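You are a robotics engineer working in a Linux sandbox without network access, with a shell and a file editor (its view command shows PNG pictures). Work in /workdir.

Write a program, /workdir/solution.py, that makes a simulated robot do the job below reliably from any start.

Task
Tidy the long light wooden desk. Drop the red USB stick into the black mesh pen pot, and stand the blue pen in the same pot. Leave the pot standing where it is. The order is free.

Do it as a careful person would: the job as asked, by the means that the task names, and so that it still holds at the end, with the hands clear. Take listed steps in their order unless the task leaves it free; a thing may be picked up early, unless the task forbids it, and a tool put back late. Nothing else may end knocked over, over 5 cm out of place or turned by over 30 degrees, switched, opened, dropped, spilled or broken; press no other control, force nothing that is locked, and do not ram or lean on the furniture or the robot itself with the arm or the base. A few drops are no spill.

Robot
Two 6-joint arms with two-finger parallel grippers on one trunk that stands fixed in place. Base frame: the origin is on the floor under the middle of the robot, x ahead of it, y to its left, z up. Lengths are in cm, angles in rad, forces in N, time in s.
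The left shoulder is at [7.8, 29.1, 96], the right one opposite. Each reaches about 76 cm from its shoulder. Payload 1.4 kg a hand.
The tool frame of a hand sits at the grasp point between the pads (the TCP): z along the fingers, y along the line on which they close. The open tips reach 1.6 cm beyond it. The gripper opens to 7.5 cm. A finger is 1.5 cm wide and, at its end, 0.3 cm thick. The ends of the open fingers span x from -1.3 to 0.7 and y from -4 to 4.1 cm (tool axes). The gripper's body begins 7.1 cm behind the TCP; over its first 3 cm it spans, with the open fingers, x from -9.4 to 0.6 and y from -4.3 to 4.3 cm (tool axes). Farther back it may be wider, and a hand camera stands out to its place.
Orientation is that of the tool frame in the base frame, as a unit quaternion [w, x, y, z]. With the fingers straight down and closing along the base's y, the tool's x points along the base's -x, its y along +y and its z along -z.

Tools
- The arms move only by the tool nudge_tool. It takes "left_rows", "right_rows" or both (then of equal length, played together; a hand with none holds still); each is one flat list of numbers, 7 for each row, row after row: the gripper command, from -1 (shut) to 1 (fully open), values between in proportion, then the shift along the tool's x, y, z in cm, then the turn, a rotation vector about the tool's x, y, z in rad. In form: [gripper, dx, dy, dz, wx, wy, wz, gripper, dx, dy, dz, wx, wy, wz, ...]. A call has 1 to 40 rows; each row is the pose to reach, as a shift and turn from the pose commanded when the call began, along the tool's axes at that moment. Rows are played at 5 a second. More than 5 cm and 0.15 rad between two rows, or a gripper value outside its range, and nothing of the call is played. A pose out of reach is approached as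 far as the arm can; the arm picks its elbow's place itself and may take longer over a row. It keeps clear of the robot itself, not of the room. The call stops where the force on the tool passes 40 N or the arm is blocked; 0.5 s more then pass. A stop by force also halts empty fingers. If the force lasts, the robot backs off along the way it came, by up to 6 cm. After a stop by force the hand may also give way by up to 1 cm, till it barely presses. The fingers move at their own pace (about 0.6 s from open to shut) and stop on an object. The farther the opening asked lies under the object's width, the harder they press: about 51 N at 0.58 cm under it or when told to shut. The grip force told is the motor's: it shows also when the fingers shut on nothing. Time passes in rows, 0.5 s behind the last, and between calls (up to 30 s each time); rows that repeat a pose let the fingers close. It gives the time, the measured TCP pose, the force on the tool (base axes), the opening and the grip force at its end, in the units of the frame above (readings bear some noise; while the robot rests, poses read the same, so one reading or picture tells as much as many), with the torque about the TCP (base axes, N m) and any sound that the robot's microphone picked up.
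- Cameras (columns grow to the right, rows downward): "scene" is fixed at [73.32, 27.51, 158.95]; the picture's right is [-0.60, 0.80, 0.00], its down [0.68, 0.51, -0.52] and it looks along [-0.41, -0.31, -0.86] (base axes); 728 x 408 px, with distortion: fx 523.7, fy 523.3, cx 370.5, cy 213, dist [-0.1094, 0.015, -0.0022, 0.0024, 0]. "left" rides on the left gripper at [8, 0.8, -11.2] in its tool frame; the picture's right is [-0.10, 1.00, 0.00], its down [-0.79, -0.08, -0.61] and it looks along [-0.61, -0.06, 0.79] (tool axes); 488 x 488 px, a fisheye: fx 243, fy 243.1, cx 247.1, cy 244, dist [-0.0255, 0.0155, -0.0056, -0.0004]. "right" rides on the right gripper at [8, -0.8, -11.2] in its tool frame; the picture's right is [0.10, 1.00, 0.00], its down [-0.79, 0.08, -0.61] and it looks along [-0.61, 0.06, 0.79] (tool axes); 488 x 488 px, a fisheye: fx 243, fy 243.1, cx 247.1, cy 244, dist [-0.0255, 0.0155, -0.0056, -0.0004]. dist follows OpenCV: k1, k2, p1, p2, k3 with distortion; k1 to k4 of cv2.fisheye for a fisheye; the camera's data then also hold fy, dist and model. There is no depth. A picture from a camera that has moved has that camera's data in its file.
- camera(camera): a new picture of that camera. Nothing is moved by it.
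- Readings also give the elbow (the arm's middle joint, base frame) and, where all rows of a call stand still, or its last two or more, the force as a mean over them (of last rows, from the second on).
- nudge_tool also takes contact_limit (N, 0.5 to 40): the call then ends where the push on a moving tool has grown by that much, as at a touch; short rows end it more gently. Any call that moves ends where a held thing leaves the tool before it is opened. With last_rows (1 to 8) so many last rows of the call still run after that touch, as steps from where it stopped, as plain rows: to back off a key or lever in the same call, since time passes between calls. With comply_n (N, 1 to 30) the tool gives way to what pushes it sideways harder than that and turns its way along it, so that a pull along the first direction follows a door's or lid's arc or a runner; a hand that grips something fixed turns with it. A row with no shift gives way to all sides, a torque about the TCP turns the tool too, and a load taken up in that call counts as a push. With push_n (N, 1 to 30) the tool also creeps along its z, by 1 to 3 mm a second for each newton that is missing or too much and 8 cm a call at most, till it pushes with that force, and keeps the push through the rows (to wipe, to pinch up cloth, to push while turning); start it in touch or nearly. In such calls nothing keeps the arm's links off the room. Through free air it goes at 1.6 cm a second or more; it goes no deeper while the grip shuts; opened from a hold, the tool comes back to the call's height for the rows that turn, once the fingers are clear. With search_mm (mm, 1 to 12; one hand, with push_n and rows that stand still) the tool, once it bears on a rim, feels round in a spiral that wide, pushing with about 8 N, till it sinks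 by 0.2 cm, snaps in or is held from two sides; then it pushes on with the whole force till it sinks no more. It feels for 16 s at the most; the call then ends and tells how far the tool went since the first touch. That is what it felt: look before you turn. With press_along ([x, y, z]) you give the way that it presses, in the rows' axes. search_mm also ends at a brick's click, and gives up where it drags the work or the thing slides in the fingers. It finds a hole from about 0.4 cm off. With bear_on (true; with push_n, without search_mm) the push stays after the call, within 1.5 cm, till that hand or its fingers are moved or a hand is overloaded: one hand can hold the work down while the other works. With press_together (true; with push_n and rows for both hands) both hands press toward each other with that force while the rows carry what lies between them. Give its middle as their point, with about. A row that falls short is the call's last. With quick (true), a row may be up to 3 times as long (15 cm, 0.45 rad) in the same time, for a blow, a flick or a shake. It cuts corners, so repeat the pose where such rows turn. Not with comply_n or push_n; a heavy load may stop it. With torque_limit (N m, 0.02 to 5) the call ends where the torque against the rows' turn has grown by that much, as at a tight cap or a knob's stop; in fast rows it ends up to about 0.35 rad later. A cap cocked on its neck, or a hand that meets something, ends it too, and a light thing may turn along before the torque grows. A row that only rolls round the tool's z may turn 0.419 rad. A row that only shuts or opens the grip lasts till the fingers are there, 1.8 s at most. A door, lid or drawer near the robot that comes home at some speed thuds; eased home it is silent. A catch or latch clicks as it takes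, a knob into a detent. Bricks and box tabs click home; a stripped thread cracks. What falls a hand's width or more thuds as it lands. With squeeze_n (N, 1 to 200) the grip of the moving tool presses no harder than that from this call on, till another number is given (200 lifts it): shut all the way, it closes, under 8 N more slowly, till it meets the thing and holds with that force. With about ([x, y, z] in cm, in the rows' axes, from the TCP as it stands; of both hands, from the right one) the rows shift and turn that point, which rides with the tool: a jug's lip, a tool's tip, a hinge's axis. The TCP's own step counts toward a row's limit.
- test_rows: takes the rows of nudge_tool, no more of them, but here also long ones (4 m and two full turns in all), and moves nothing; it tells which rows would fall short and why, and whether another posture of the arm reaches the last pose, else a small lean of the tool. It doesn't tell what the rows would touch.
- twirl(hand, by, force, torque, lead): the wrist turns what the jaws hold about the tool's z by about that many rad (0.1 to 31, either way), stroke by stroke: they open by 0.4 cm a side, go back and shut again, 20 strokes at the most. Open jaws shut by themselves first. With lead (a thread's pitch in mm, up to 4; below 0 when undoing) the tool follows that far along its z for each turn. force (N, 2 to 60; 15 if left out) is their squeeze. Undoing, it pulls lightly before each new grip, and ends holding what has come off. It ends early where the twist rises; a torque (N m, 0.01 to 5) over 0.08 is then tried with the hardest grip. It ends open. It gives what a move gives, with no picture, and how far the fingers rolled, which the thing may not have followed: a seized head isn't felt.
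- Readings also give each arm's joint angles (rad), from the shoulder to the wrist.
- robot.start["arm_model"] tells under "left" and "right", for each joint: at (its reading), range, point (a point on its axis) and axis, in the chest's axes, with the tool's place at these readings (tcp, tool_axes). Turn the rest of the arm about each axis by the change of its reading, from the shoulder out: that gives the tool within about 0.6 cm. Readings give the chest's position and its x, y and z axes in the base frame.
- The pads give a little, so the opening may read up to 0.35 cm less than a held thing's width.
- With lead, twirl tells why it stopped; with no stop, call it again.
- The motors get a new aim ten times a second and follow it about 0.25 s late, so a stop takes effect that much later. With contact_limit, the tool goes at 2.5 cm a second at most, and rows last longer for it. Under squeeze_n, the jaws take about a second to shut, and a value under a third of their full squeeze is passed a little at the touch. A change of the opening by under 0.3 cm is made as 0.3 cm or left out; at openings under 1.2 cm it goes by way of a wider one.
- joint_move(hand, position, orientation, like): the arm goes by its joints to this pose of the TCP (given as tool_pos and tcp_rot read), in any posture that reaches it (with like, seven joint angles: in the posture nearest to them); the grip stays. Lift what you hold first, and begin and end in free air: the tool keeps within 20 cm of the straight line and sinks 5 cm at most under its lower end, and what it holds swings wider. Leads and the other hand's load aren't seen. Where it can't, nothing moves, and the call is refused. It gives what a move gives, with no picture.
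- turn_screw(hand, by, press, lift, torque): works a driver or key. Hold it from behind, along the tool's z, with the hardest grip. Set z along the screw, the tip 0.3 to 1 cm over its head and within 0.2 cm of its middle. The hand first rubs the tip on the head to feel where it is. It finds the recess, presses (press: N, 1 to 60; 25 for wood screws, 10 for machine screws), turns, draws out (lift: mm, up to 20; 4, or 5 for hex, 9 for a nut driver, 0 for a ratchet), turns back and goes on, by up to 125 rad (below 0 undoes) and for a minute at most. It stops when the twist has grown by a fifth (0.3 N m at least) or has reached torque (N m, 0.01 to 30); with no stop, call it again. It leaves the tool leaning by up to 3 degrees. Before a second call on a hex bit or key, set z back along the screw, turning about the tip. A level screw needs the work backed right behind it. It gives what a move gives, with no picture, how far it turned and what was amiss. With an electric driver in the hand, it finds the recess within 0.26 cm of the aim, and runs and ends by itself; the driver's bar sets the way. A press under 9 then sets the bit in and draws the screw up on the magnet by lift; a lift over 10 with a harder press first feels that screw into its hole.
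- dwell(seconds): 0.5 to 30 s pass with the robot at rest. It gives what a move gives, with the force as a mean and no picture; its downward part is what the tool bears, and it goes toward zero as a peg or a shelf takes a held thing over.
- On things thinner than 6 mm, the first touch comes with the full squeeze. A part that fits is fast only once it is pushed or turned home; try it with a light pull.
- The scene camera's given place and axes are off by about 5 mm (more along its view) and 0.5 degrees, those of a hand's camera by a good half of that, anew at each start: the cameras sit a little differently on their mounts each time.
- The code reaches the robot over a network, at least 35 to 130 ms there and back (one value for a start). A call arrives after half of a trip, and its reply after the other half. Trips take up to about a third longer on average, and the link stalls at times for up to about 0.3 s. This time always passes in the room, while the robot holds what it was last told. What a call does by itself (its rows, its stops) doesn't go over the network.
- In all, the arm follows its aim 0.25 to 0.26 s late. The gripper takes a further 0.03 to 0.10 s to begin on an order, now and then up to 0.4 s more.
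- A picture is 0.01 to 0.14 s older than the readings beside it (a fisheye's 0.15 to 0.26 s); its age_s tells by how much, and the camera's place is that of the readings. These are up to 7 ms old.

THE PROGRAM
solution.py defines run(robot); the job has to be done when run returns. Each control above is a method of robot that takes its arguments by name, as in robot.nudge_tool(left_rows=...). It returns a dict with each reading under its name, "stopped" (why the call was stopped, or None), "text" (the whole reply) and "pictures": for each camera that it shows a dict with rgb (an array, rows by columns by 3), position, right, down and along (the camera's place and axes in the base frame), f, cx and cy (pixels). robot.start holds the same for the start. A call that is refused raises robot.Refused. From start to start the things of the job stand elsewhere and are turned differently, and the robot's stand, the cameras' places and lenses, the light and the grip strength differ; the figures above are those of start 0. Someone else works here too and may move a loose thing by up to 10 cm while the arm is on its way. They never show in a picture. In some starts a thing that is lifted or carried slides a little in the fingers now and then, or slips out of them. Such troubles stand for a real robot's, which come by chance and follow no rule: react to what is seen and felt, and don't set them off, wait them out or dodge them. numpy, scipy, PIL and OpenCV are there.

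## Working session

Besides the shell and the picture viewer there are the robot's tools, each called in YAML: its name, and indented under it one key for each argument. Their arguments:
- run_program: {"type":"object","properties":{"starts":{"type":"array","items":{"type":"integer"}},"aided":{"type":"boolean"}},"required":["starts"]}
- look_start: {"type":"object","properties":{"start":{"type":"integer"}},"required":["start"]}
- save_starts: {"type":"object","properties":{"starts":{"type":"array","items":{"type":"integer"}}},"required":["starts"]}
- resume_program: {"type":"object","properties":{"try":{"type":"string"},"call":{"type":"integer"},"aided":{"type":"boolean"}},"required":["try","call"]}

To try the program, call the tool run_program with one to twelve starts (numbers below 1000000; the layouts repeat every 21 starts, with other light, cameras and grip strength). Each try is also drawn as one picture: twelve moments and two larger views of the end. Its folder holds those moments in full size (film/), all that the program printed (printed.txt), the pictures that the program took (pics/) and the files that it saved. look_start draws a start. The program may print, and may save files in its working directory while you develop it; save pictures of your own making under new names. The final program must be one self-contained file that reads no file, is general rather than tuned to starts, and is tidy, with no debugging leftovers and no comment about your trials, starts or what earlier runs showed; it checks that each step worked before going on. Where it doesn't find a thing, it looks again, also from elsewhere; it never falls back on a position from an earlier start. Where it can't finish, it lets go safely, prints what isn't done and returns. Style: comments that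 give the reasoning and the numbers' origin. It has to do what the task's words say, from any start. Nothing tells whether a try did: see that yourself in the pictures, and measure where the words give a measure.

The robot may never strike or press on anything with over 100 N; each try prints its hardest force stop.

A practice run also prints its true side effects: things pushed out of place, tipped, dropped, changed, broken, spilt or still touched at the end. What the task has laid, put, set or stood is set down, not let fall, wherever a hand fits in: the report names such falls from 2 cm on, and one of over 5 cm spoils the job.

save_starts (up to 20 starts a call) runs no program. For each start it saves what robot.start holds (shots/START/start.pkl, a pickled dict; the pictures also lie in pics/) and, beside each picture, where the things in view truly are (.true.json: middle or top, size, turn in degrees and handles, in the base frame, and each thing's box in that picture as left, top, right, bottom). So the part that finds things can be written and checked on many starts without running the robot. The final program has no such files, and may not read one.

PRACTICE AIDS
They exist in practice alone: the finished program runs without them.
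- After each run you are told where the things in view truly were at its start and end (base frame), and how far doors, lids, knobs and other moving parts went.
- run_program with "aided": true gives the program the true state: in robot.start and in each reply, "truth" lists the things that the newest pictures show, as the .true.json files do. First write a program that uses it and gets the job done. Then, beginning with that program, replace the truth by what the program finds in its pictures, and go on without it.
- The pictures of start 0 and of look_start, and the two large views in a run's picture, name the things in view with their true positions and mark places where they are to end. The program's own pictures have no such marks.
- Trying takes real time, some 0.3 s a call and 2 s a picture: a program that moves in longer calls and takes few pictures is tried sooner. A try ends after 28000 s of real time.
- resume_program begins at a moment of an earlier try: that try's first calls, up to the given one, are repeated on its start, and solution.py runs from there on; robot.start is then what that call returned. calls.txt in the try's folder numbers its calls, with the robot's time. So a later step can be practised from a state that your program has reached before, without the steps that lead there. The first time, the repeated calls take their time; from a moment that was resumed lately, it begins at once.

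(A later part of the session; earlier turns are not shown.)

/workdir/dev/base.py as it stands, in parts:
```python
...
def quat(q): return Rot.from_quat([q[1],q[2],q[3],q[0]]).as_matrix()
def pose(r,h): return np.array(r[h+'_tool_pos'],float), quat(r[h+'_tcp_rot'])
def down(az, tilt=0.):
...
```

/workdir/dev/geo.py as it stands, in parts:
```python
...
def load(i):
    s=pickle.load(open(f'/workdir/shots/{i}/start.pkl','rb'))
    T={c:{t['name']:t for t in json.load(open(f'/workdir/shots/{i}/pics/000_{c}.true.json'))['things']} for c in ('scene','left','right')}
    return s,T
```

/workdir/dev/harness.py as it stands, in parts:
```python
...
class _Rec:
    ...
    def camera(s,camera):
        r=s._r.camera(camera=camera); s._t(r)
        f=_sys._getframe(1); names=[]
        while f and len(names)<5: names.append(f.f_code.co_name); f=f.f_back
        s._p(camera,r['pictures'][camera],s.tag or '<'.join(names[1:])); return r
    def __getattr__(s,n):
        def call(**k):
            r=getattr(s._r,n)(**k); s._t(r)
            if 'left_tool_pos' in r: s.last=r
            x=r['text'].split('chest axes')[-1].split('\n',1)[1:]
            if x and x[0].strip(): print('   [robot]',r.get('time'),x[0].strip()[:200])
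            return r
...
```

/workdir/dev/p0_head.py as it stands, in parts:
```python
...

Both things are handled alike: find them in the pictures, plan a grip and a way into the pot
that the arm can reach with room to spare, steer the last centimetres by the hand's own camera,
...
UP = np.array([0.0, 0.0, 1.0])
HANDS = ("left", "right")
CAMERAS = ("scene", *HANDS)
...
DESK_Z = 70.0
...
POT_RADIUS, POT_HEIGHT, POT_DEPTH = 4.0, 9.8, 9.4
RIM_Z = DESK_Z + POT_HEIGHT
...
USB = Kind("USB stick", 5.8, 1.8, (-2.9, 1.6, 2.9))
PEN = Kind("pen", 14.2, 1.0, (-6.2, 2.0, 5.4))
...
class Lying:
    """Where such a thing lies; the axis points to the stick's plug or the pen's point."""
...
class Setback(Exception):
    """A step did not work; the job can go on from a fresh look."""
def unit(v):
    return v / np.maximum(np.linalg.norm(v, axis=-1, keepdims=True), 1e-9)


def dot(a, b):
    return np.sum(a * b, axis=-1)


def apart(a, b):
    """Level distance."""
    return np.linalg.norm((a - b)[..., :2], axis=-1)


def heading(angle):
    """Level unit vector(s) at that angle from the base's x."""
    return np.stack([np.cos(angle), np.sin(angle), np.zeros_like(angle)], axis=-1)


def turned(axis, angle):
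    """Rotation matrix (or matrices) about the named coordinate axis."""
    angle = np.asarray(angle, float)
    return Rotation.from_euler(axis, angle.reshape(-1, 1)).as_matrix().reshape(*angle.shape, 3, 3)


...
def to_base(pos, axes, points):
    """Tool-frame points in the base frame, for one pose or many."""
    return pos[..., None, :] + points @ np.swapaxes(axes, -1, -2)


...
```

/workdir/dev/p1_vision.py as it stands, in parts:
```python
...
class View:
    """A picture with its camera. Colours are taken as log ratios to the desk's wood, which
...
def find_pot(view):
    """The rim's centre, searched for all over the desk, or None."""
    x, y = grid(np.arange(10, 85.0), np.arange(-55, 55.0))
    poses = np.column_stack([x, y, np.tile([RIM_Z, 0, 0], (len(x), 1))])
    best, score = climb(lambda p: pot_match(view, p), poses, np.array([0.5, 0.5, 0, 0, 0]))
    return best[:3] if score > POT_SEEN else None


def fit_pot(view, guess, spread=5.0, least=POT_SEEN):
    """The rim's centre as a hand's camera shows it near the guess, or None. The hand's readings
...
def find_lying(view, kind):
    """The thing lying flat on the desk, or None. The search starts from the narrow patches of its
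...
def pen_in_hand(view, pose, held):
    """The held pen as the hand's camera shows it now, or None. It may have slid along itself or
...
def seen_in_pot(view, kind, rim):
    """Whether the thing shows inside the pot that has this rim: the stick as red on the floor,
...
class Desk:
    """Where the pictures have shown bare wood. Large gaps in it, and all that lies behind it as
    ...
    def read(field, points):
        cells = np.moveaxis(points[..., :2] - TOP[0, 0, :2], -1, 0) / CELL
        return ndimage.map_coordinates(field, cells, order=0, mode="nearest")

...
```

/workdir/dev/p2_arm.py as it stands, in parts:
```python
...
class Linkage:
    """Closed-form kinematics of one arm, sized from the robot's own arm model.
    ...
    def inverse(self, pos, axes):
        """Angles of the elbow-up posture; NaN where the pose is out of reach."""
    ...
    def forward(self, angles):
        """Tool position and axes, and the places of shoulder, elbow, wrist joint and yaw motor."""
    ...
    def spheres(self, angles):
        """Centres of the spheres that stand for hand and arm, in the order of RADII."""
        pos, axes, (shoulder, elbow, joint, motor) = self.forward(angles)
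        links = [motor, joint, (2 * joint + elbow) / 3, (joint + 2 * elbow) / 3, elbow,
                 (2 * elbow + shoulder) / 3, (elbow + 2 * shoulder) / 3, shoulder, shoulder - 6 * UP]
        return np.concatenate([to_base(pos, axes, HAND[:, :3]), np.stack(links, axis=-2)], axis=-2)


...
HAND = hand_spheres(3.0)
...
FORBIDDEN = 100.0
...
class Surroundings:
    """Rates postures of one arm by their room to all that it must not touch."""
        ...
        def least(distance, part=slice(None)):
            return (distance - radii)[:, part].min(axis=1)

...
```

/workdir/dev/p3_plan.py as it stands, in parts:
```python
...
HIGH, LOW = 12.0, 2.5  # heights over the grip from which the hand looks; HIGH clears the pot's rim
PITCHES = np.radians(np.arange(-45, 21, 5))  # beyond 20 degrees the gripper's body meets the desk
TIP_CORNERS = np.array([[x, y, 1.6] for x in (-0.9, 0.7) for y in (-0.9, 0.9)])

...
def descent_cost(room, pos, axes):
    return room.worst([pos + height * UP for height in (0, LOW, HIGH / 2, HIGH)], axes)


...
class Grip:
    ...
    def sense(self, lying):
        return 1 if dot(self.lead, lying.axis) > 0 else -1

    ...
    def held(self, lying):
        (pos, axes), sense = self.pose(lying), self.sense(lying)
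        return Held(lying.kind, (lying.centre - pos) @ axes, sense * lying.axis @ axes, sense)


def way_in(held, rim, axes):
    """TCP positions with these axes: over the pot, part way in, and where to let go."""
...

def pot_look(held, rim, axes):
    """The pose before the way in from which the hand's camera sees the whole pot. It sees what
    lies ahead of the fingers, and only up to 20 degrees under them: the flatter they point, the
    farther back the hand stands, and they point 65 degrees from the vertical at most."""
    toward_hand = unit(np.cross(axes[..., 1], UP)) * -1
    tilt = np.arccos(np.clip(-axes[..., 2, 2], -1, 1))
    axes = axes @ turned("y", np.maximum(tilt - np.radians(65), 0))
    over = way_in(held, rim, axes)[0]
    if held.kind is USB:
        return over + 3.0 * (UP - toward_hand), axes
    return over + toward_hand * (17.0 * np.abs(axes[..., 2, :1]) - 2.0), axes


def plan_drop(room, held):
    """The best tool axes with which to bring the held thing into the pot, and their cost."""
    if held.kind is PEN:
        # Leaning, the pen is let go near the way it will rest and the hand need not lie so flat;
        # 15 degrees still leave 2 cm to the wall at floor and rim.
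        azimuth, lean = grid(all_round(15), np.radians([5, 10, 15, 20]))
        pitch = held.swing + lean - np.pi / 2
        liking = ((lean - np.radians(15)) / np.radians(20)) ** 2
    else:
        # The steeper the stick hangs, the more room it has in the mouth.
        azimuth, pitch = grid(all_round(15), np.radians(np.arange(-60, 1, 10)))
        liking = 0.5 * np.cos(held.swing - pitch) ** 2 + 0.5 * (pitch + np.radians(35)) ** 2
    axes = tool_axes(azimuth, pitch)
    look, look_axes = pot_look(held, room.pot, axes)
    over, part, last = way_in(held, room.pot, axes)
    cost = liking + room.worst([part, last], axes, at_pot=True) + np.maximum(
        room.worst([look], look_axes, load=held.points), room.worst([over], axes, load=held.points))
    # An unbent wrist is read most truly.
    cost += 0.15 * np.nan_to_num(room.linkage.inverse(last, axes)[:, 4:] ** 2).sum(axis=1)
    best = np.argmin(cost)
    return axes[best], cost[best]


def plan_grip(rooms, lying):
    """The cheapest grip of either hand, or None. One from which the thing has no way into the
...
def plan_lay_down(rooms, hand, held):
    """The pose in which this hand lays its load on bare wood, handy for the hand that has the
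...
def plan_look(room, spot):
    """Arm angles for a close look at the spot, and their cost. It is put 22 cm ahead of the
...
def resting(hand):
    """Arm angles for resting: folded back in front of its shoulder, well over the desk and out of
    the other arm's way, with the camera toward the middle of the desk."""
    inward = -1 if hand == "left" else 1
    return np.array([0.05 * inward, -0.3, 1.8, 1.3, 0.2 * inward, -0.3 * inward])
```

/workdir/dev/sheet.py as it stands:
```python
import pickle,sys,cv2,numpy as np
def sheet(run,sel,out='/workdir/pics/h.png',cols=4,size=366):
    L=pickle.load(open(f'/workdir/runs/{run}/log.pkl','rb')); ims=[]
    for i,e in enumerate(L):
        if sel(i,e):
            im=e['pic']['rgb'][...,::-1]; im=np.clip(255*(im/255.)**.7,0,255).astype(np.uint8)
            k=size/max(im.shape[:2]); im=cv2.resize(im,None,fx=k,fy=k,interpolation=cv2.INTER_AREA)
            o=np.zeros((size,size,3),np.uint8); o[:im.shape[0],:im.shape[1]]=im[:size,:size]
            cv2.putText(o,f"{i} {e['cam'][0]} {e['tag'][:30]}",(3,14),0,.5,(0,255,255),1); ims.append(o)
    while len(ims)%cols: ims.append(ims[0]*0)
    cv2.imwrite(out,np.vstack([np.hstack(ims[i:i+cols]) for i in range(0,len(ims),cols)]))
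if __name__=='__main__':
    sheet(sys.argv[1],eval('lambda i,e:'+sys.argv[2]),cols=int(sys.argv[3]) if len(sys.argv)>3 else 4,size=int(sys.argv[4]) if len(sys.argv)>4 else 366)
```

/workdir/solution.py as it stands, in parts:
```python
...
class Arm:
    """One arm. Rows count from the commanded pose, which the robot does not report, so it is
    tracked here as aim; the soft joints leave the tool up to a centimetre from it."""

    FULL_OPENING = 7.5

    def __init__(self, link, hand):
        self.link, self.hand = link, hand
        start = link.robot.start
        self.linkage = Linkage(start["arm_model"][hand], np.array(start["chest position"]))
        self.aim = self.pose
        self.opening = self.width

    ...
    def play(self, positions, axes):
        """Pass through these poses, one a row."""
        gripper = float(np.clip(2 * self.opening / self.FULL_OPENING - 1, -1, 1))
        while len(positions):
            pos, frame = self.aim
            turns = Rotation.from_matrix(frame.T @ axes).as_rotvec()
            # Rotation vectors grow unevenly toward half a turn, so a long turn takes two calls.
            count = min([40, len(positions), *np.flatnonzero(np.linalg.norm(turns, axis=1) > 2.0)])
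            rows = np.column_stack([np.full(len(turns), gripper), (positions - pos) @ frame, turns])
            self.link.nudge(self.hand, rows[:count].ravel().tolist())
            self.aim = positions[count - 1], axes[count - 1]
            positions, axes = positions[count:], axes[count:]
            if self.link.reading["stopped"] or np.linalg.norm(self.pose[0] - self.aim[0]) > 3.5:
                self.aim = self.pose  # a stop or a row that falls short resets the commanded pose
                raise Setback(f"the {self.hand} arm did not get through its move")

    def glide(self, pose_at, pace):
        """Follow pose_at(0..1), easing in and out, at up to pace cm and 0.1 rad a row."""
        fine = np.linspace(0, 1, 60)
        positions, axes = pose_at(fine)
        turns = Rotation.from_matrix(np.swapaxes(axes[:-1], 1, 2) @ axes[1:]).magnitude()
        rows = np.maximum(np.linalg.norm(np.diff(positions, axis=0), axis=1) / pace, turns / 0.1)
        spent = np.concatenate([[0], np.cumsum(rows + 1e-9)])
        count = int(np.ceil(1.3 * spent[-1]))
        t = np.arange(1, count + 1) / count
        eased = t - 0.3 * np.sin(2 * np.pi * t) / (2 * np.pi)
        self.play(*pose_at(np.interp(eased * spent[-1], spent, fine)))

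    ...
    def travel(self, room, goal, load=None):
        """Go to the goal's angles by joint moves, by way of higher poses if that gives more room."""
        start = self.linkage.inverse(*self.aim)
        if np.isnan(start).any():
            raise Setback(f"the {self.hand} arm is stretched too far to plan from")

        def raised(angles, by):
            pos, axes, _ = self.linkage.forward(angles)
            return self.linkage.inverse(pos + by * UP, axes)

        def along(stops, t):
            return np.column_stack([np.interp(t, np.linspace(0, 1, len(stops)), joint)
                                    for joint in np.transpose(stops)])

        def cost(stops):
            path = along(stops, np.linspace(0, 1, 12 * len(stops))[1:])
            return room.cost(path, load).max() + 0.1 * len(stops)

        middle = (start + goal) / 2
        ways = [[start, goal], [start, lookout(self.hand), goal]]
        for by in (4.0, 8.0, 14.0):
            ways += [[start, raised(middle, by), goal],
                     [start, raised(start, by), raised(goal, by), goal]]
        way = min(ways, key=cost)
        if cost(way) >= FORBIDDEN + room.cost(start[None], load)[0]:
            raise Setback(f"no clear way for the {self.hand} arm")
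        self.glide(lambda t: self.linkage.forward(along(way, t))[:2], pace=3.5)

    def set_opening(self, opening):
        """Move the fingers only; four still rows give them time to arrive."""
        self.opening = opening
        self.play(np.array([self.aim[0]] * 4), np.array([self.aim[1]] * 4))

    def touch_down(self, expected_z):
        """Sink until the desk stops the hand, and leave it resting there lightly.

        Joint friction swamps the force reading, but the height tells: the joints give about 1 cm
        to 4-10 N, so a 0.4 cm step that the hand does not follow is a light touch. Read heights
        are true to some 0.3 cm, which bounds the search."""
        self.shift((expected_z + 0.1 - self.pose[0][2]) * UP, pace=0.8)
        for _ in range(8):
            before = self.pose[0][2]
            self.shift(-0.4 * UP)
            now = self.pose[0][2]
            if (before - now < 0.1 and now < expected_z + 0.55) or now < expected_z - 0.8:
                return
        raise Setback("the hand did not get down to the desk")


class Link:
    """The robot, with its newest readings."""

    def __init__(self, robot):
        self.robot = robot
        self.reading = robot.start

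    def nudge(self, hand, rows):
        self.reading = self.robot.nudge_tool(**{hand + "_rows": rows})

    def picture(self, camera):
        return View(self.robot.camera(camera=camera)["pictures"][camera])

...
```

```bash
cd /workdir/dev
sed -i 's/toward_hand = unit(np.cross(axes\[..., 1\], UP)) \* -1/toward_hand = unit(np.cross(UP, axes[..., 1]))/' p3_plan.py
cat > p4_move.py <<'E'


# ------------------------------------------------------------------ moving

class Link:
    """The robot, with its newest readings."""

    def __init__(self, robot):
        self.robot = robot
        self.reading = robot.start

    def nudge(self, hand, rows):
        try:
            self.reading = self.robot.nudge_tool(**{hand + "_rows": rows})
        except self.robot.Refused as refusal:
            raise Setback(f"a move was refused ({refusal})") from refusal

    def picture(self, camera):
        return View(self.robot.camera(camera=camera)["pictures"][camera])


class Arm:
    """One arm. Rows count from the commanded pose, which the robot does not report, so it is
    tracked here as aim; the soft joints leave the tool up to a centimetre from it."""

    FULL_OPENING = 7.5

    def __init__(self, link, hand):
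        self.link, self.hand = link, hand
        start = link.robot.start
        self.linkage = Linkage(start["arm_model"][hand], np.array(start["chest position"]))
        self.aim = self.pose
        self.opening = self.width
        self.bad_postures = []

    @property
    def pose(self):
        w, x, y, z = self.link.reading[self.hand + "_tcp_rot"]
        return (np.array(self.link.reading[self.hand + "_tool_pos"], float),
                Rotation.from_quat([x, y, z, w]).as_matrix())

    @property
    def width(self):
        return self.link.reading[self.hand + "_width"]

    @property
    def angles(self):
        """Of the measured pose, or of the nearest in reach: the model's arm may be a little short."""
        pos, axes = self.pose
        nearer = pos + np.outer(np.arange(0, 3, 0.2), unit(self.linkage.foot - pos))
        angles = self.linkage.inverse(nearer, np.broadcast_to(axes, (len(nearer), 3, 3)))
        return angles[np.argmax(~np.isnan(angles).any(axis=1))]

    def look(self):
        return self.link.picture(self.hand)

    def hindered(self, why):
        """A setback for which the arm's posture may be to blame."""
        self.bad_postures.append(self.angles)
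        return Setback(why)

    def play(self, positions, axes):
        """Pass through these poses, one a row."""
        gripper = float(np.clip(2 * self.opening / self.FULL_OPENING - 1, -1, 1))
        while len(positions):
            pos, frame = self.aim
            turns = Rotation.from_matrix(frame.T @ axes).as_rotvec()
            # Rotation vectors grow unevenly toward half a turn, so a long turn takes two calls.
            count = min([40, len(positions), *np.flatnonzero(np.linalg.norm(turns, axis=1) > 2.0)])
            rows = np.column_stack([np.full(len(turns), gripper), (positions - pos) @ frame, turns])
            self.link.nudge(self.hand, rows[:count].ravel().tolist())
            self.aim = positions[count - 1], axes[count - 1]
            positions, axes = positions[count:], axes[count:]
            stopped = self.link.reading["stopped"]
            if stopped or np.linalg.norm(self.pose[0] - self.aim[0]) > 3.5:
                self.aim = self.pose  # a stop or a row that falls short resets the commanded pose
                if "left the tool" in str(stopped):
                    raise Setback("it slipped out of the fingers")
                raise self.hindered(f"the {self.hand} arm did not get through its move ({stopped})")

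    def glide(self, pose_at, pace):
        """Follow pose_at(0..1), easing in and out, at up to pace cm and 0.1 rad a row."""
        fine = np.linspace(0, 1, 60)
        positions, axes = pose_at(fine)
        turns = Rotation.from_matrix(np.swapaxes(axes[:-1], 1, 2) @ axes[1:]).magnitude()
        rows = np.maximum(np.linalg.norm(np.diff(positions, axis=0), axis=1) / pace, turns / 0.1)
        spent = np.concatenate([[0], np.cumsum(rows + 1e-9)])
        count = int(np.ceil(1.3 * spent[-1]))
        t = np.arange(1, count + 1) / count
        eased = t - 0.3 * np.sin(2 * np.pi * t) / (2 * np.pi)
        self.play(*pose_at(np.interp(eased * spent[-1], spent, fine)))

    def shift(self, by, axes=None, pace=2.0):
        """Move the aim along a straight line, turning to the given axes on the way."""
        start, frame = self.aim
        turn = np.zeros(3) if axes is None else Rotation.from_matrix(frame.T @ axes).as_rotvec()
        self.glide(lambda t: (start + np.outer(t, by),
                              frame @ Rotation.from_rotvec(np.outer(t, turn)).as_matrix()), pace)

    def steer(self, pos, axes=None, within=np.inf, pace=2.0):
        """Bring the measured position there, moving the aim by what is missing, and correct it
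        until the level error is within the bound; friction allows about 0.2 cm."""
        for _ in range(4):
            self.shift(pos - self.pose[0], axes, pace)
            miss = pos - self.pose[0]
            if np.hypot(*miss[:2]) < within and abs(miss[2]) < 2 * within:
                return

    def travel(self, room, goal, load=None):
        """Go to the goal's angles by joint moves, by way of higher poses if that gives more room."""
        start = self.linkage.inverse(*self.aim)
        if np.isnan(start).any():
            start = self.angles

        def raised(angles, by):
            pos, axes, _ = self.linkage.forward(angles)
            return self.linkage.inverse(pos + by * UP, axes)

        def along(stops, t):
            return np.column_stack([np.interp(t, np.linspace(0, 1, len(stops)), joint)
                                    for joint in np.transpose(stops)])

        def cost(stops):
            path = along(stops, np.linspace(0, 1, 12 * len(stops))[1:])
            return room.cost(path, load).max() + 0.1 * len(stops)

        ways = [[start, goal], [start, resting(self.hand), goal]]
        for by in (4.0, 8.0, 14.0):
            ways += [[start, raised((start + goal) / 2, by), goal],
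                     [start, raised(start, by), raised(goal, by), goal]]
        way = min(ways, key=cost)
        # An arm that already stands too near something may still move away from it.
        if not cost(way) < FORBIDDEN + room.cost(start[None], load)[0]:
            self.bad_postures.append(goal)
            raise Setback(f"there is no clear way for the {self.hand} arm")
        self.glide(lambda t: self.linkage.forward(along(way, t))[:2], pace=3.5)

    def set_opening(self, opening):
        """Move the fingers only; four still rows give them time to arrive."""
        self.opening = opening
        self.play(np.array([self.aim[0]] * 4), np.array([self.aim[1]] * 4))

    def touch_down(self, expected_z):
        """Sink until the desk stops the hand, and leave it resting there lightly.

        Joint friction swamps the force reading, but the height tells: the joints give about 1 cm
        to 4-10 N, so a 0.4 cm step that the hand does not follow is a light touch. Heights are
        read to some millimetres; farther from the expected one it takes two such steps."""
        self.shift((expected_z + 0.1 - self.pose[0][2]) * UP, pace=0.8)
        stalls = 0
        for _ in range(8):
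            before = self.pose[0][2]
            self.shift(-0.4 * UP)
            above = self.pose[0][2] - expected_z
            stalls = stalls + 1 if before - self.pose[0][2] < 0.1 else 0
            if stalls >= (1 if above < 0.55 else 2) or above < -0.8:
                break
        if above > 1.5:
            raise self.hindered("the hand did not get down to the desk")
E
cat > p5_job.py <<'E'


# ------------------------------------------------------------------ the job

ROUNDS = 12  # for each thing; every slip, and every time that it is moved, costs one
# A close look takes in some 30 cm round its spot, so these cover all that the arms reach.
SEARCH_SPOTS = [np.array([x, y, DESK_Z]) for x in (48.0, 28.0) for y in (0.0, -25.0, 25.0)]


def agree(a, b, distance, degrees):
    """Whether two sightings of a lying thing differ by less than that."""
    return apart(a.centre, b.centre) < distance and abs(dot(a.axis, b.axis)) > np.cos(np.radians(degrees))


class Job:
    """One arm works at a time while the other rests."""

    def __init__(self, robot):
        self.link = Link(robot)
        self.arms = {hand: Arm(self.link, hand) for hand in HANDS}
        self.arm = self.arms["left"]  # the one at work
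        self.pot = None  # the middle of its rim
        self.desk = None
        self.held = None
        self.last_seen = None  # where the thing in work last lay
        self.maybe_in_pot = False

    def room(self, hand):
        """The surroundings of this arm, with the other at rest."""
        arm, other = self.arms[hand], self.arms[HANDS[hand == "left"]]
        return Surroundings(arm.linkage, other.linkage.spheres(resting(other.hand)),
                            self.pot, self.desk, arm.bad_postures)

    def rooms(self):
        return {hand: self.room(hand) for hand in HANDS}

    def rest(self, hands=HANDS):
        for hand in hands:
            if not np.allclose(self.arms[hand].angles, resting(hand), atol=0.1):
                self.arm = self.arms[hand]
                self.arm.travel(self.room(hand), resting(hand))

    def go(self, hand, angles):
        self.rest(set(HANDS) - {hand})
        self.arm = self.arms[hand]
        self.arm.travel(self.room(hand), angles, self.held and self.held.points)

    def go_to_pose(self, hand, pos, axes):
        self.go(hand, self.arms[hand].linkage.inverse(pos, axes))

    def back_off(self):
        """Straight up, the way the hand came down, until it and its load are clear of the pot.
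        A slip can stop this move too, so it is tried more than once."""
        for _ in range(3):
            points = HAND[:, :3] if self.held is None else np.vstack([HAND[:, :3], self.held.points])
            missing = RIM_Z + 3.0 - to_base(*self.arm.pose, points)[:, 2].min()
            try:
                if missing > 1.0:
                    self.arm.shift(missing * UP)
                return
            except Setback as setback:
                print(f"Backing off: {setback}.")

    def look_closely(self, spot):
        """A picture of the spot by the hand that has the most room there, or None."""
        plans = {hand: plan_look(self.room(hand), spot) for hand in HANDS}
        hand = min(HANDS, key=lambda each: plans[each][1] + 0.5 * (each != self.arm.hand))
        if plans[hand][1] >= FORBIDDEN:
            return None
        self.go(hand, plans[hand][0])
        return self.arm.look()

    def close_looks(self, spots):
        return filter(None, map(self.look_closely, spots))

    def survey(self):
        """Find the pot and map the desk. The first picture shows what the resting arms hide."""
        self.rest()
        views = [self.link.picture(camera) for camera in CAMERAS]
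        views.append(View(self.link.robot.start["pictures"]["scene"]))
        fixed = [view for view in views if not view.fisheye]
        for view in chain(fixed, self.close_looks(SEARCH_SPOTS)):
            pot = find_pot(view)
            if pot is not None:
                self.pot, self.desk = pot, Desk(views, pot)
                return
        raise Setback("the pot is nowhere to be seen")

    def sight_pot(self, view):
        """The rim as the hand's camera shows it, or None. Hand and scene camera disagree by up to
        3.5 cm; more means that the pot has been moved, and that the plan no longer holds."""
        rim = fit_pot(view, self.pot)
        if rim is not None and apart(rim, self.pot) > 5.0:
            self.pot = np.array([*rim[:2], RIM_Z])
            raise Setback("the pot is not where it was seen before")
        return rim

    def locate(self, kind):
        """Look for the thing: at first from afar, later where it last lay, then all over."""
        if self.last_seen is None:
            self.rest()
            first = map(self.link.picture, CAMERAS)
        else:
            first = self.close_looks([self.last_seen])
        for view in chain(first, self.close_looks(SEARCH_SPOTS)):
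            lying = find_lying(view, kind)
            if lying:
                self.last_seen = lying.centre
                return lying
        self.last_seen = None
        raise Setback("it is nowhere to be seen")

    def sight_again(self, view, lying):
        seen = find_lying(view, lying.kind)
        if seen is None:
            raise self.arm.hindered("it does not show under the hand")
        self.last_seen = seen.centre
        return seen

    def hover(self, lying):
        """Bring a hand over the thing, planning anew while its camera shows it elsewhere."""
        for _ in range(3):
            grip = plan_grip(self.rooms(), lying)
            if grip is None:
                raise Setback("no hand has room to take it")
            pos, axes = grip.pose(lying)
            self.arms[grip.hand].opening = lying.kind.width + 2.2  # 1.1 cm a side for aiming errors
            self.go_to_pose(grip.hand, pos + HIGH * UP, axes)
            view, planned = self.arm.look(), lying
            lying = self.sight_again(view, planned)
            if apart(lying.centre, self.pot) < 20.0:  # near enough for the hand to meet the pot
                self.sight_pot(view)
            pos, axes = grip.pose(lying)
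            fits = descent_cost(self.room(grip.hand), pos[None], axes[None])[0] < FORBIDDEN
            if fits and agree(lying, planned, 4.0, 20):
                return grip, lying
        raise Setback("the looks do not agree on where it lies")

    def pick(self, lying):
        """Take the thing and lift it. The nearer the hand, the less its misread tilt matters, so
        the last aim is taken with the fingertips just over the thing."""
        grip, lying = self.hover(lying)
        arm, (pos, axes) = self.arm, grip.pose(lying)
        arm.steer(pos + (HIGH - 1.0) * UP, axes)
        arm.steer(pos + LOW * UP, within=0.4)
        from_above, lying = lying, self.sight_again(arm.look(), lying)
        if not agree(lying, from_above, 2.5, 15):
            raise Setback("it was moved while the hand came down")
        pos, axes = grip.pose(lying)
        arm.steer(pos + LOW * UP, axes, within=0.25)
        arm.touch_down(pos[2])
        arm.set_opening(0.0)
        if not self.grips(lying.kind):
            arm.set_opening(lying.kind.width + 2.2)
            raise arm.hindered("the fingers did not close on it")
        self.held = grip.held(lying)
        arm.shift(pos + HIGH * UP - arm.aim[0])

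    def grips(self, kind):
        """Empty fingers read under 0.2 cm; the pen and a stick on its edge read 0.7 at least."""
        return 0.5 < self.arm.width < kind.width + 0.6

    def check_hold(self):
        """Make sure that the thing is still held, and see how the pen sits in the fingers now."""
        if not self.grips(self.held.kind):
            raise Setback("it slipped out of the fingers")
        if self.held.kind is PEN:
            pen = pen_in_hand(self.arm.look(), self.arm.pose, self.held)
            if pen is None:
                self.lay_down()
                raise Setback("it did not sit in the fingers as it should")
            self.held = pen

    def let_go(self):
        """Open just enough to free the thing, so that the fingers sweep against nothing."""
        self.arm.set_opening(self.held.kind.width + 1.2)
        self.held = None

    def lay_down(self):
        self.back_off()
        plan = plan_lay_down(self.rooms(), self.arm.hand, self.held)
        if plan is None:
            raise Setback("there is no room to lay it down")
        pos, axes, centre = plan
        self.go_to_pose(self.arm.hand, pos + HIGH * UP, axes)
        self.last_seen = centre
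        self.arm.steer(pos + LOW * UP)
        self.arm.touch_down(pos[2])
        self.let_go()
        self.back_off()

    def place(self):
        """Bring the held thing into the pot and let go. The pot is sighted by the camera of the
        same hand, so the hand's misreading drops out as the thing closes in on it."""
        arm = self.arm
        self.check_hold()
        planned = self.held
        axes, cost = plan_drop(self.room(arm.hand), planned)
        if cost >= FORBIDDEN:
            self.lay_down()
            raise Setback("it needs another grip for the way into the pot")
        self.maybe_in_pot = True
        self.go_to_pose(arm.hand, *pot_look(planned, self.pot, axes))
        rim = self.sight_pot(arm.look())
        if rim is None:
            raise arm.hindered("the pot does not show from there")
        rim[2] = max(rim[2], RIM_Z)  # seen from the side, a misread tilt may put it too low
        arm.steer(way_in(planned, rim, axes)[0], axes)
        self.check_hold()
        if abs(self.held.swing - planned.swing) > np.radians(12):  # it would lean against the wall
            raise Setback("it swung in the fingers")
        arm.steer(way_in(self.held, rim, arm.pose[1])[0], within=0.4)
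        arm.steer(way_in(self.held, rim, arm.pose[1])[1])
        # This close, the pot's foot may lie outside the picture, so a third of the match must do.
        from_afar, rim = rim, fit_pot(arm.look(), rim, spread=1.0, least=1.0)
        if rim is None or apart(rim, from_afar) > 2.5:
            raise arm.hindered("it is not over the middle of the pot")
        _, part, last = way_in(self.held, rim, arm.pose[1])
        arm.steer(part, within=0.3)
        arm.steer(last, pace=1.0)
        self.let_go()
        arm.shift(4.0 * UP - 6.0 * arm.aim[1][:, 2])  # back along the fingers, and up off the pen
        self.back_off()

    def shows_in_pot(self, kind):
        view = self.look_closely(self.pot - POT_HEIGHT / 2 * UP)
        rim = view and self.sight_pot(view)
        if rim is None:
            raise self.arm.hindered("the pot does not show from there")
        return seen_in_pot(view, kind, rim)

    def put_in_pot(self, kind):
        """Work on the thing until it shows in the pot; tells whether it does."""
        self.last_seen, self.maybe_in_pot = None, False
        for _ in range(ROUNDS):
            try:
                if self.desk is None:
                    self.survey()
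                if self.held is None:
                    if self.maybe_in_pot and self.shows_in_pot(kind):
                        return True
                    self.pick(self.locate(kind))
                self.place()
            except Setback as setback:
                print(f"The {kind.name}: {setback}.")
                self.recover()
        return False

    def recover(self):
        self.back_off()
        if self.held and not self.grips(self.held.kind):
            self.held = None

    def withdraw(self):
        """Lay down what is still held and rest both arms; tells whether that worked."""
        for _ in range(3):
            try:
                if self.held:
                    self.lay_down()
                self.rest()
                return True
            except Setback as setback:
                print(f"Withdrawing: {setback}.")
                self.recover()
        return False


def run(robot):
    job = Job(robot)
    for kind in (USB, PEN):
        done = job.held is None and job.put_in_pot(kind)
        print(f"The {kind.name} is in the pot." if done else f"Not done: the {kind.name} is not in the pot.")
        if not job.withdraw():
            print("Not done: the hands are not clear.")
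E
cat > build.sh <<'E'
#!/bin/sh
cd /workdir/dev
cat p0_head.py p1_vision.py p2_arm.py p3_plan.py > vis.py; cp vis.py lib.py
cat vis.py p4_move.py p5_job.py > final.py
if [ "$1" = final ]; then cp final.py ../solution.py; else cat final.py harness.py > ../solution.py; fi
python -m pyflakes final.py 2>/dev/null; python -c "import final"
E
chmod +x build.sh; ./build.sh
cat > t_plan.py <<'E'
from final import *
from geo import load
import base,time,sys
class R: pass
def job_for(i):
    s,T=load(i); r=R(); r.start=s; j=Job(r); T=T['scene']
    j.pot=np.array([*T['pen pot']['centre'][:2],RIM_Z]); j.desk=Desk([View(p) for p in s['pictures'].values()],j.pot)
    return j,T
if __name__=='__main__':
  for i in range(21):
    j,T=job_for(i); rs=j.rooms(); t=time.time(); o=[]
    for k,n in ((USB,'usb stick'),(PEN,'pen')):
        ly=Lying(k,np.array(T[n]['centre']),heading(np.radians(T[n]['yaw'])))
        g=plan_grip(rs,ly); ax,c=plan_drop(rs[g.hand],g.held(ly))
        o.append(f"{g.hand[0]} s{g.sense(ly)} p{np.degrees(g.pitch):.0f} sd{np.degrees(g.side):.0f} c{g.cost:.2f} (drop {c:.2f} tilt {np.degrees(np.arccos(-ax[2,2])):.0f} az {np.degrees(np.arctan2(-ax[1,0],-ax[0,0])):.0f})")
    t1=time.time(); p=plan_lay_down(rs,g.hand,g.held(ly))
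    l2=Lying(PEN,p[2],unit(p[1][:,0]*[1,1,0])); g2=plan_grip(rs,l2)
    print(i,' | '.join(o),f'{t1-t:.1f}s lay',p[2][:2],f'{g2.hand[0]} {g2.cost:.2f}','look',[round(plan_look(rs[h],j.pot-5*UP)[1],1) for h in HANDS])
  print([[round(plan_look(rs[h],s)[1],1) for h in HANDS] for s in SEARCH_SPOTS])
E
python t_plan.py | sed 's/np.float64//g'
```

```text
0 r s-1 p5 sd0 c0.22 (drop 0.19 tilt 60 az 45) | l s-1 p-5 sd-6 c0.46 (drop 0.01 tilt 80 az -30) 0.7s lay [28.  8.] l 0.00 look [(0.0), (0.0)]
1 r s-1 p-5 sd6 c1.36 (drop 0.26 tilt 60 az 30) | r s-1 p5 sd18 c1.73 (drop 0.02 tilt 70 az 45) 0.6s lay [28. 12.] l 0.00 look [(0.0), (0.0)]
2 r s-1 p-15 sd0 c0.85 (drop 0.39 tilt 60 az 30) | l s1 p10 sd0 c0.03 (drop 0.00 tilt 65 az -45) 0.5s lay [28. 32.] l 0.04 look [(0.0), (0.0)]
3 r s-1 p5 sd-6 c0.57 (drop 0.19 tilt 60 az 30) | l s-1 p15 sd0 c0.03 (drop 0.00 tilt 60 az -45) 0.5s lay [28. 24.] l 0.00 look [(0.0), (0.0)]
4 r s1 p5 sd0 c0.44 (drop 0.38 tilt 60 az -0) | l s-1 p0 sd0 c0.31 (drop 0.16 tilt 80 az -15) 0.4s lay [28. 12.] r 0.14 look [(0.0), (0.0)]
5 l s-1 p5 sd6 c0.71 (drop 0.19 tilt 60 az -60) | l s1 p10 sd6 c0.39 (drop 0.00 tilt 65 az -60) 0.8s lay [28. 20.] l 0.00 look [(0.0), (0.0)]
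6 r s1 p-15 sd0 c0.60 (drop 0.35 tilt 60 az 15) | r s-1 p5 sd6 c0.23 (drop 0.00 tilt 70 az 15) 0.6s lay [40.  8.] r 0.00 look [(0.0), (0.0)]
7 r s-1 p-5 sd0 c0.29 (drop 0.26 tilt 60 az 45) | l s-1 p5 sd0 c0.04 (drop 0.00 tilt 70 az -45) 0.7s lay [28. 16.] l 0.00 look [(0.0), (0.0)]
8 r s-1 p-20 sd0 c1.76 (drop 0.55 tilt 60 az 15) | l s1 p10 sd0 c0.05 (drop 0.05 tilt 65 az -45) 0.5s lay [28.  4.] l 0.05 look [(0.0), (0.0)]
9 r s-1 p5 sd0 c0.35 (drop 0.19 tilt 60 az 30) | l s-1 p0 sd0 c0.13 (drop 0.00 tilt 75 az -45) 0.5s lay [28.  0.] r 0.00 look [(0.0), (0.0)]
10 r s1 p20 sd0 c1.74 (drop 0.51 tilt 60 az 45) | r s-1 p10 sd0 c0.36 (drop 0.36 tilt 70 az -0) 0.4s lay [28.  0.] l 0.33 look [(0.0), (0.0)]
11 r s1 p10 sd6 c0.96 (drop 0.16 tilt 60 az 30) | l s1 p10 sd0 c0.00 (drop 0.00 tilt 65 az -45) 0.4s lay [24. 16.] l 0.00 look [(0.0), (0.0)]
12 r s-1 p-15 sd-6 c1.09 (drop 0.38 tilt 60 az 30) | l s1 p-35 sd-12 c8.98 (drop 308.28 tilt 105 az 120) 0.2s lay [52. 32.] l 0.00 look [(0.0), (0.0)]
13 r s-1 p10 sd0 c0.45 (drop 0.15 tilt 60 az 45) | l s-1 p10 sd12 c0.87 (drop 0.01 tilt 65 az -45) 0.7s lay [52.  0.] l 0.33 look [(0.0), (0.0)]
14 l s1 p5 sd6 c0.45 (drop 0.19 tilt 60 az -60) | l s-1 p10 sd0 c0.02 (drop 0.02 tilt 65 az -60) 1.0s lay [40. 24.] l 0.01 look [(0.0), (0.0)]
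15 r s-1 p-15 sd0 c1.00 (drop 0.39 tilt 60 az 30) | l s-1 p10 sd0 c0.00 (drop 0.00 tilt 65 az -45) 0.6s lay [40.  8.] l 0.00 look [(0.0), (0.0)]
16 r s-1 p-25 sd0 c1.58 (drop 0.48 tilt 40 az 45) | l s1 p5 sd-12 c1.58 (drop 0.04 tilt 70 az -60) 0.8s lay [32. 32.] l 0.03 look [(0.0), (0.0)]
17 r s1 p-5 sd0 c0.30 (drop 0.26 tilt 60 az 45) | l s1 p10 sd0 c0.00 (drop 0.00 tilt 65 az -45) 0.8s lay [28. 28.] l 0.00 look [(0.0), (0.0)]
18 r s1 p5 sd0 c0.31 (drop 0.28 tilt 50 az 60) | l s-1 p10 sd0 c0.00 (drop 0.00 tilt 65 az -60) 0.8s lay [28. 16.] l 0.00 look [(0.0), (0.0)]
19 r s1 p0 sd-12 c0.88 (drop 0.22 tilt 60 az 30) | l s-1 p10 sd-6 c0.16 (drop 0.00 tilt 65 az -45) 0.5s lay [28.  8.] l 0.00 look [(0.0), (0.0)]
20 r s-1 p0 sd-6 c1.11 (drop 0.22 tilt 60 az 45) | l s-1 p0 sd0 c0.60 (drop 0.00 tilt 75 az -30) 0.5s lay [28. 32.] l 0.08 look [(0.0), (0.0)]
[[(0.0), (0.0)], [(0.5), (0.0)], [(0.0), (0.5)], [(0.0), (0.0)], [(0.8), (0.0)], [(0.0), (0.8)]]
```

```bash
cd /workdir/dev; python - <<'E'
s=open('p3_plan.py').read()
i=s.index('def pot_look'); j=s.index('def plan_drop')
s=s[:i]+'''def pot_look(held, rim, axes):
    """The pose before the way in from which the hand's camera sees the whole pot. Its view is free
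    from 20 degrees short of the fingers' direction to 20 beyond, so the hand stands back until
    the pot's middle is well inside that, with the fingers 65 degrees from the vertical at most."""
    tilt = np.arccos(np.clip(-axes[..., 2, 2], -1, 1))
    capped = np.minimum(tilt, np.radians(65))
    axes = axes @ turned("y", tilt - capped)
    pos = way_in(held, rim, axes)[0] + (3.0 if held.kind is USB else 0.0) * UP
    backward = unit(np.cross(UP, axes[..., 1]))
    camera = pos + axes @ CAMERA_IN_TOOL - (rim - POT_HEIGHT / 2 * UP)
    least, most = (camera[..., 2] * np.tan(capped + np.radians(sight)) - dot(camera, backward)
                   for sight in (-10, 5))
    return pos + backward * np.clip(0, least, most)[..., None], axes


'''+s[j:]
s=s.replace("np.radians(np.arange(-60, 1, 10))","np.radians(np.arange(-50, 1, 10))").replace("0.5 * (pitch + np.radians(35)) ** 2","(pitch + np.radians(30)) ** 2")
s=s.replace("TIP_CORNERS = ","CAMERA_IN_TOOL = np.array([8.0, 0.0, -11.2])\nTIP_CORNERS = ")
open('p3_plan.py','w').write(s)
E
./build.sh; python t_plan.py | sed 's/np.float64//g' | cut -c1-125; grep -n "optimize" final.py
```

```text
0 r s-1 p5 sd0 c0.31 (drop 0.28 tilt 40 az 45) | l s-1 p-5 sd-6 c0.46 (drop 0.01 tilt 80 az -30) 0.7s lay [28.  8.] l 0.00 lo
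1 r s-1 p-5 sd6 c1.48 (drop 0.37 tilt 50 az 30) | r s-1 p5 sd18 c1.73 (drop 0.02 tilt 70 az 45) 0.6s lay [28. 12.] l 0.00 loo
2 r s-1 p-15 sd0 c0.93 (drop 0.47 tilt 30 az 30) | l s1 p10 sd0 c0.03 (drop 0.00 tilt 65 az -45) 0.5s lay [28. 32.] l 0.04 lo
3 r s-1 p5 sd-6 c0.67 (drop 0.28 tilt 40 az 30) | l s-1 p15 sd0 c0.03 (drop 0.00 tilt 60 az -45) 0.4s lay [28. 24.] l 0.00 lo
4 r s1 p5 sd0 c0.38 (drop 0.33 tilt 50 az 15) | l s-1 p0 sd0 c0.31 (drop 0.16 tilt 80 az -15) 0.4s lay [28. 12.] r 0.14 look 
5 l s-1 p5 sd6 c0.80 (drop 0.28 tilt 40 az -60) | l s1 p10 sd6 c0.39 (drop 0.00 tilt 65 az -60) 0.8s lay [28. 20.] l 0.00 loo
6 r s1 p-15 sd0 c0.69 (drop 0.44 tilt 40 az 15) | r s-1 p5 sd6 c0.23 (drop 0.00 tilt 70 az 15) 0.6s lay [40.  8.] r 0.00 look
7 r s-1 p-5 sd0 c0.40 (drop 0.37 tilt 50 az 45) | l s-1 p5 sd0 c0.04 (drop 0.00 tilt 70 az -45) 0.7s lay [28. 16.] l 0.00 loo
8 r s-1 p-20 sd0 c1.74 (drop 0.53 tilt 40 az 15) | l s1 p10 sd0 c0.05 (drop 0.05 tilt 65 az -45) 0.4s lay [28.  4.] l 0.05 lo
9 r s-1 p10 sd0 c0.44 (drop 0.24 tilt 40 az 30) | l s-1 p0 sd0 c0.13 (drop 0.00 tilt 75 az -45) 0.6s lay [28.  0.] r 0.00 loo
10 r s1 p20 sd0 c1.58 (drop 0.36 tilt 50 az -0) | r s-1 p10 sd0 c0.36 (drop 0.36 tilt 70 az -0) 0.5s lay [28.  0.] l 0.33 loo
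11 r s1 p10 sd6 c1.04 (drop 0.24 tilt 40 az 30) | l s1 p10 sd0 c0.00 (drop 0.00 tilt 65 az -45) 0.5s lay [24. 16.] l 0.00 loo
12 r s-1 p-15 sd-6 c1.18 (drop 0.47 tilt 30 az 30) | l s1 p-35 sd-12 c8.98 (drop 308.28 tilt 105 az 120) 0.2s lay [52. 32.] l
13 r s-1 p15 sd0 c0.53 (drop 0.20 tilt 40 az 45) | l s-1 p10 sd12 c0.87 (drop 0.00 tilt 65 az -45) 0.6s lay [52.  0.] l 0.33 
14 l s1 p5 sd6 c0.55 (drop 0.28 tilt 40 az -60) | l s-1 p10 sd0 c0.01 (drop 0.01 tilt 65 az -60) 1.0s lay [40. 24.] l 0.01 lo
15 r s-1 p-20 sd0 c1.06 (drop 0.49 tilt 30 az 30) | l s-1 p10 sd0 c0.00 (drop 0.00 tilt 65 az -45) 0.7s lay [40.  8.] l 0.00 
16 r s-1 p-25 sd0 c1.59 (drop 0.50 tilt 30 az 45) | l s1 p5 sd-12 c1.58 (drop 0.04 tilt 70 az -60) 0.7s lay [32. 32.] l 0.03 
17 r s1 p-5 sd0 c0.41 (drop 0.37 tilt 40 az 45) | l s1 p10 sd0 c0.00 (drop 0.00 tilt 65 az -45) 0.8s lay [28. 28.] l 0.00 loo
18 r s1 p5 sd0 c0.37 (drop 0.34 tilt 40 az 60) | l s-1 p10 sd0 c0.00 (drop 0.00 tilt 65 az -60) 0.9s lay [28. 16.] l 0.00 loo
19 r s1 p0 sd-12 c0.99 (drop 0.32 tilt 40 az 30) | l s-1 p10 sd-6 c0.16 (drop 0.00 tilt 65 az -45) 0.7s lay [28.  8.] l 0.00 
20 r s-1 p0 sd-6 c1.22 (drop 0.33 tilt 40 az 45) | l s-1 p0 sd0 c0.60 (drop 0.00 tilt 75 az -30) 0.6s lay [28. 32.] l 0.08 lo
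[[(0.0), (0.0)], [(0.5), (0.0)], [(0.0), (0.5)], [(0.0), (0.0)], [(0.8), (0.0)], [(0.0), (0.8)]]
```

run_program:
  starts: [100,101,102,103,104,105]

```text
start 100: the program ran to its end; ended at 106 s after 67 calls; force stops 0; side effects: none; picture: runs/010_start100/film.png
truly, at the start (base frame, cm): usb stick middle [51.8, -2.6, 70.4], turned 14.0 degrees; pen pot middle [35.0, 5.7, 74.9], turned -130.0 degrees; pen middle [26.9, 20.9, 70.5], turned -64.0 degrees; thick old television middle [71.2, 36.3, 99.0], turned -40.0 degrees
truly, at the end (base frame, cm): usb stick middle [35.4, 5.8, 70.8], turned 67.0 degrees; pen pot middle [35.0, 5.7, 74.9], turned -130.0 degrees; pen middle [35.8, 5.5, 76.2], turned 132.0 degrees; aa battery middle [55.4, -5.4, 70.7], turned 45.0 degrees
The USB stick: it was moved while the hand came down.
The USB stick is in the pot.
The pen is in the pot.

start 101: the program ran to its end; ended at 86 s after 64 calls; force stops 0; side effects: none; picture: runs/010_start101/film.png
truly, at the start (base frame, cm): usb stick middle [45.0, -21.0, 70.4], turned 132.0 degrees; pen pot middle [40.3, -2.4, 74.9], turned 104.0 degrees; pen middle [32.8, 10.5, 70.5], turned -165.0 degrees; aa battery middle [62.0, -19.2, 70.7], turned 45.0 degrees
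truly, at the end (base frame, cm): usb stick middle [39.7, -2.7, 70.8], turned -114.0 degrees; pen pot middle [40.4, -2.4, 74.9], turned 104.0 degrees; pen middle [40.8, -2.6, 76.3], turned 134.0 degrees; pink plastic box middle [25.8, 56.9, 75.5], turned 53.0 degrees; aa battery middle [62.0, -19.2, 70.7], turned 45.0 degrees; thick old television middle [71.2, 29.2, 99.0], turned -40.0 degrees
The USB stick is in the pot.
The pen is in the pot.

start 102: the program ran to its end; ended at 108 s after 78 calls; force stops 0; side effects: none; picture: runs/010_start102/film.png
truly, at the start (base frame, cm): usb stick middle [44.3, -23.8, 70.4], turned -118.0 degrees; pen pot middle [32.3, -13.5, 74.9], turned -123.0 degrees; pen middle [24.7, -0.8, 70.5], turned 15.0 degrees; aa battery middle [35.3, -45.0, 70.7], turned 0.0 degrees; white paper tissue middle [52.4, -60.4, 81.7], its own corners [[54.3, -66.0, 75.2], [51.3, -54.8, 75.4], [51.1, -52.5, 88.1], [53.2, -68.2, 88.1]], 11% lying open
truly, at the end (base frame, cm): usb stick middle [32.1, -14.1, 70.8], turned -106.0 degrees; pen pot middle [32.3, -13.5, 74.9], turned -123.0 degrees; pen middle [33.9, -15.4, 78.1], turned -44.0 degrees; aa battery middle [35.3, -45.0, 70.7], turned 0.0 degrees; pink plastic box middle [63.5, 22.0, 75.5], turned 8.0 degrees; white paper tissue middle [52.4, -60.4, 81.7], its own corners [[54.3, -66.0, 75.2], [51.3, -54.8, 75.4], [51.1, -52.5, 88.1], [53.2, -68.2, 88.1]], 11% lying open
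The USB stick: it does not show under the hand.
   [robot] 54.4 heard: thud
The USB stick is in the pot.
The pen is in the pot.

start 103: the program ran to its end; ended at 107 s after 75 calls; force stops 0; side effects: none; picture: runs/010_start103/film.png
truly, at the start (base frame, cm): usb stick middle [59.1, -16.8, 70.4], turned 108.0 degrees; pen pot middle [45.3, -10.1, 74.9], turned 131.0 degrees; pen middle [46.8, 8.1, 70.5], turned -133.0 degrees
truly, at the end (base frame, cm): usb stick middle [45.3, -10.4, 70.8], turned -144.0 degrees; pen pot middle [45.3, -10.1, 74.9], turned 131.0 degrees; pen middle [47.0, -12.2, 78.1], turned -51.0 degrees; pink plastic box middle [29.4, 53.4, 75.5], turned 53.0 degrees
The USB stick is in the pot.
The pen: it was moved while the hand came down.
The pen is in the pot.

start 104: the program ran to its end; ended at 135 s after 96 calls; force stops 0; side effects: none; picture: runs/010_start104/film.png
truly, at the start (base frame, cm): usb stick middle [58.5, -22.1, 70.4], turned -67.0 degrees; pen pot middle [46.7, 3.5, 74.9], turned -12.0 degrees; pen middle [33.3, 19.7, 70.5], turned 2.0 degrees
truly, at the end (base frame, cm): usb stick middle [45.3, 4.0, 70.8], turned -112.0 degrees; pen pot middle [46.7, 3.6, 74.9], turned -12.0 degrees; pen middle [48.7, 2.8, 77.1], turned -22.0 degrees; pink plastic box middle [29.4, 60.5, 75.5], turned 53.0 degrees
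   [robot] 26.1 stopped in row 8 (right hand): the held thing left the tool; the commanded pose is now the measured one
The USB stick: it slipped out of the fingers.
The USB stick is in the pot.
The pen: it slipped out of the fingers.
   [robot] 92.1 stopped in row 1 (left hand): the held thing left the tool; the commanded pose is now the measured one
Backing off: it slipped out of the fingers.
The pen is in the pot.

start 105: the program ran to its end; ended at 80 s after 59 calls; force stops 0; side effects: none; picture: runs/010_start105/film.png
truly, at the start (base frame, cm): usb stick middle [45.0, -11.7, 70.4], turned 57.0 degrees; pen pot middle [54.7, 7.9, 74.9], turned 107.0 degrees; pen middle [36.2, 13.9, 70.5], turned -40.0 degrees
truly, at the end (base frame, cm): usb stick middle [55.1, 8.4, 70.8], turned 46.0 degrees; pen pot middle [54.8, 7.9, 74.9], turned 107.0 degrees; pen middle [56.4, 7.5, 77.0], turned -23.0 degrees; pink plastic box middle [29.3, 60.5, 75.5], turned 53.0 degrees
The USB stick is in the pot.
The pen is in the pot.
```

View /workdir/runs/010_start102/film.png

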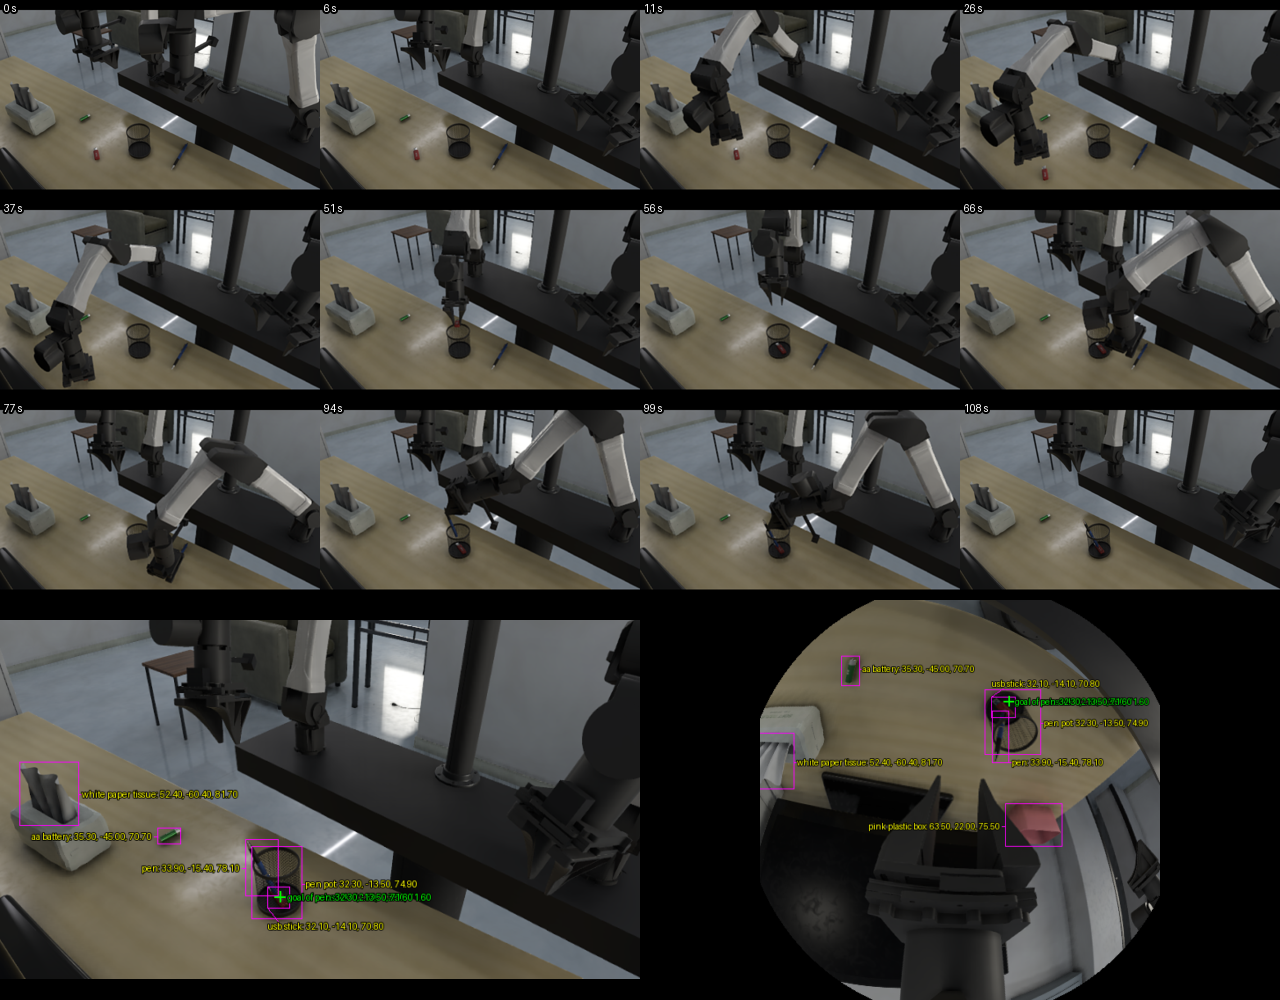

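```bash
cd /workdir/dev; python sheet.py 010_start102 "i>5" 6 300
```

```text
(no output)
```

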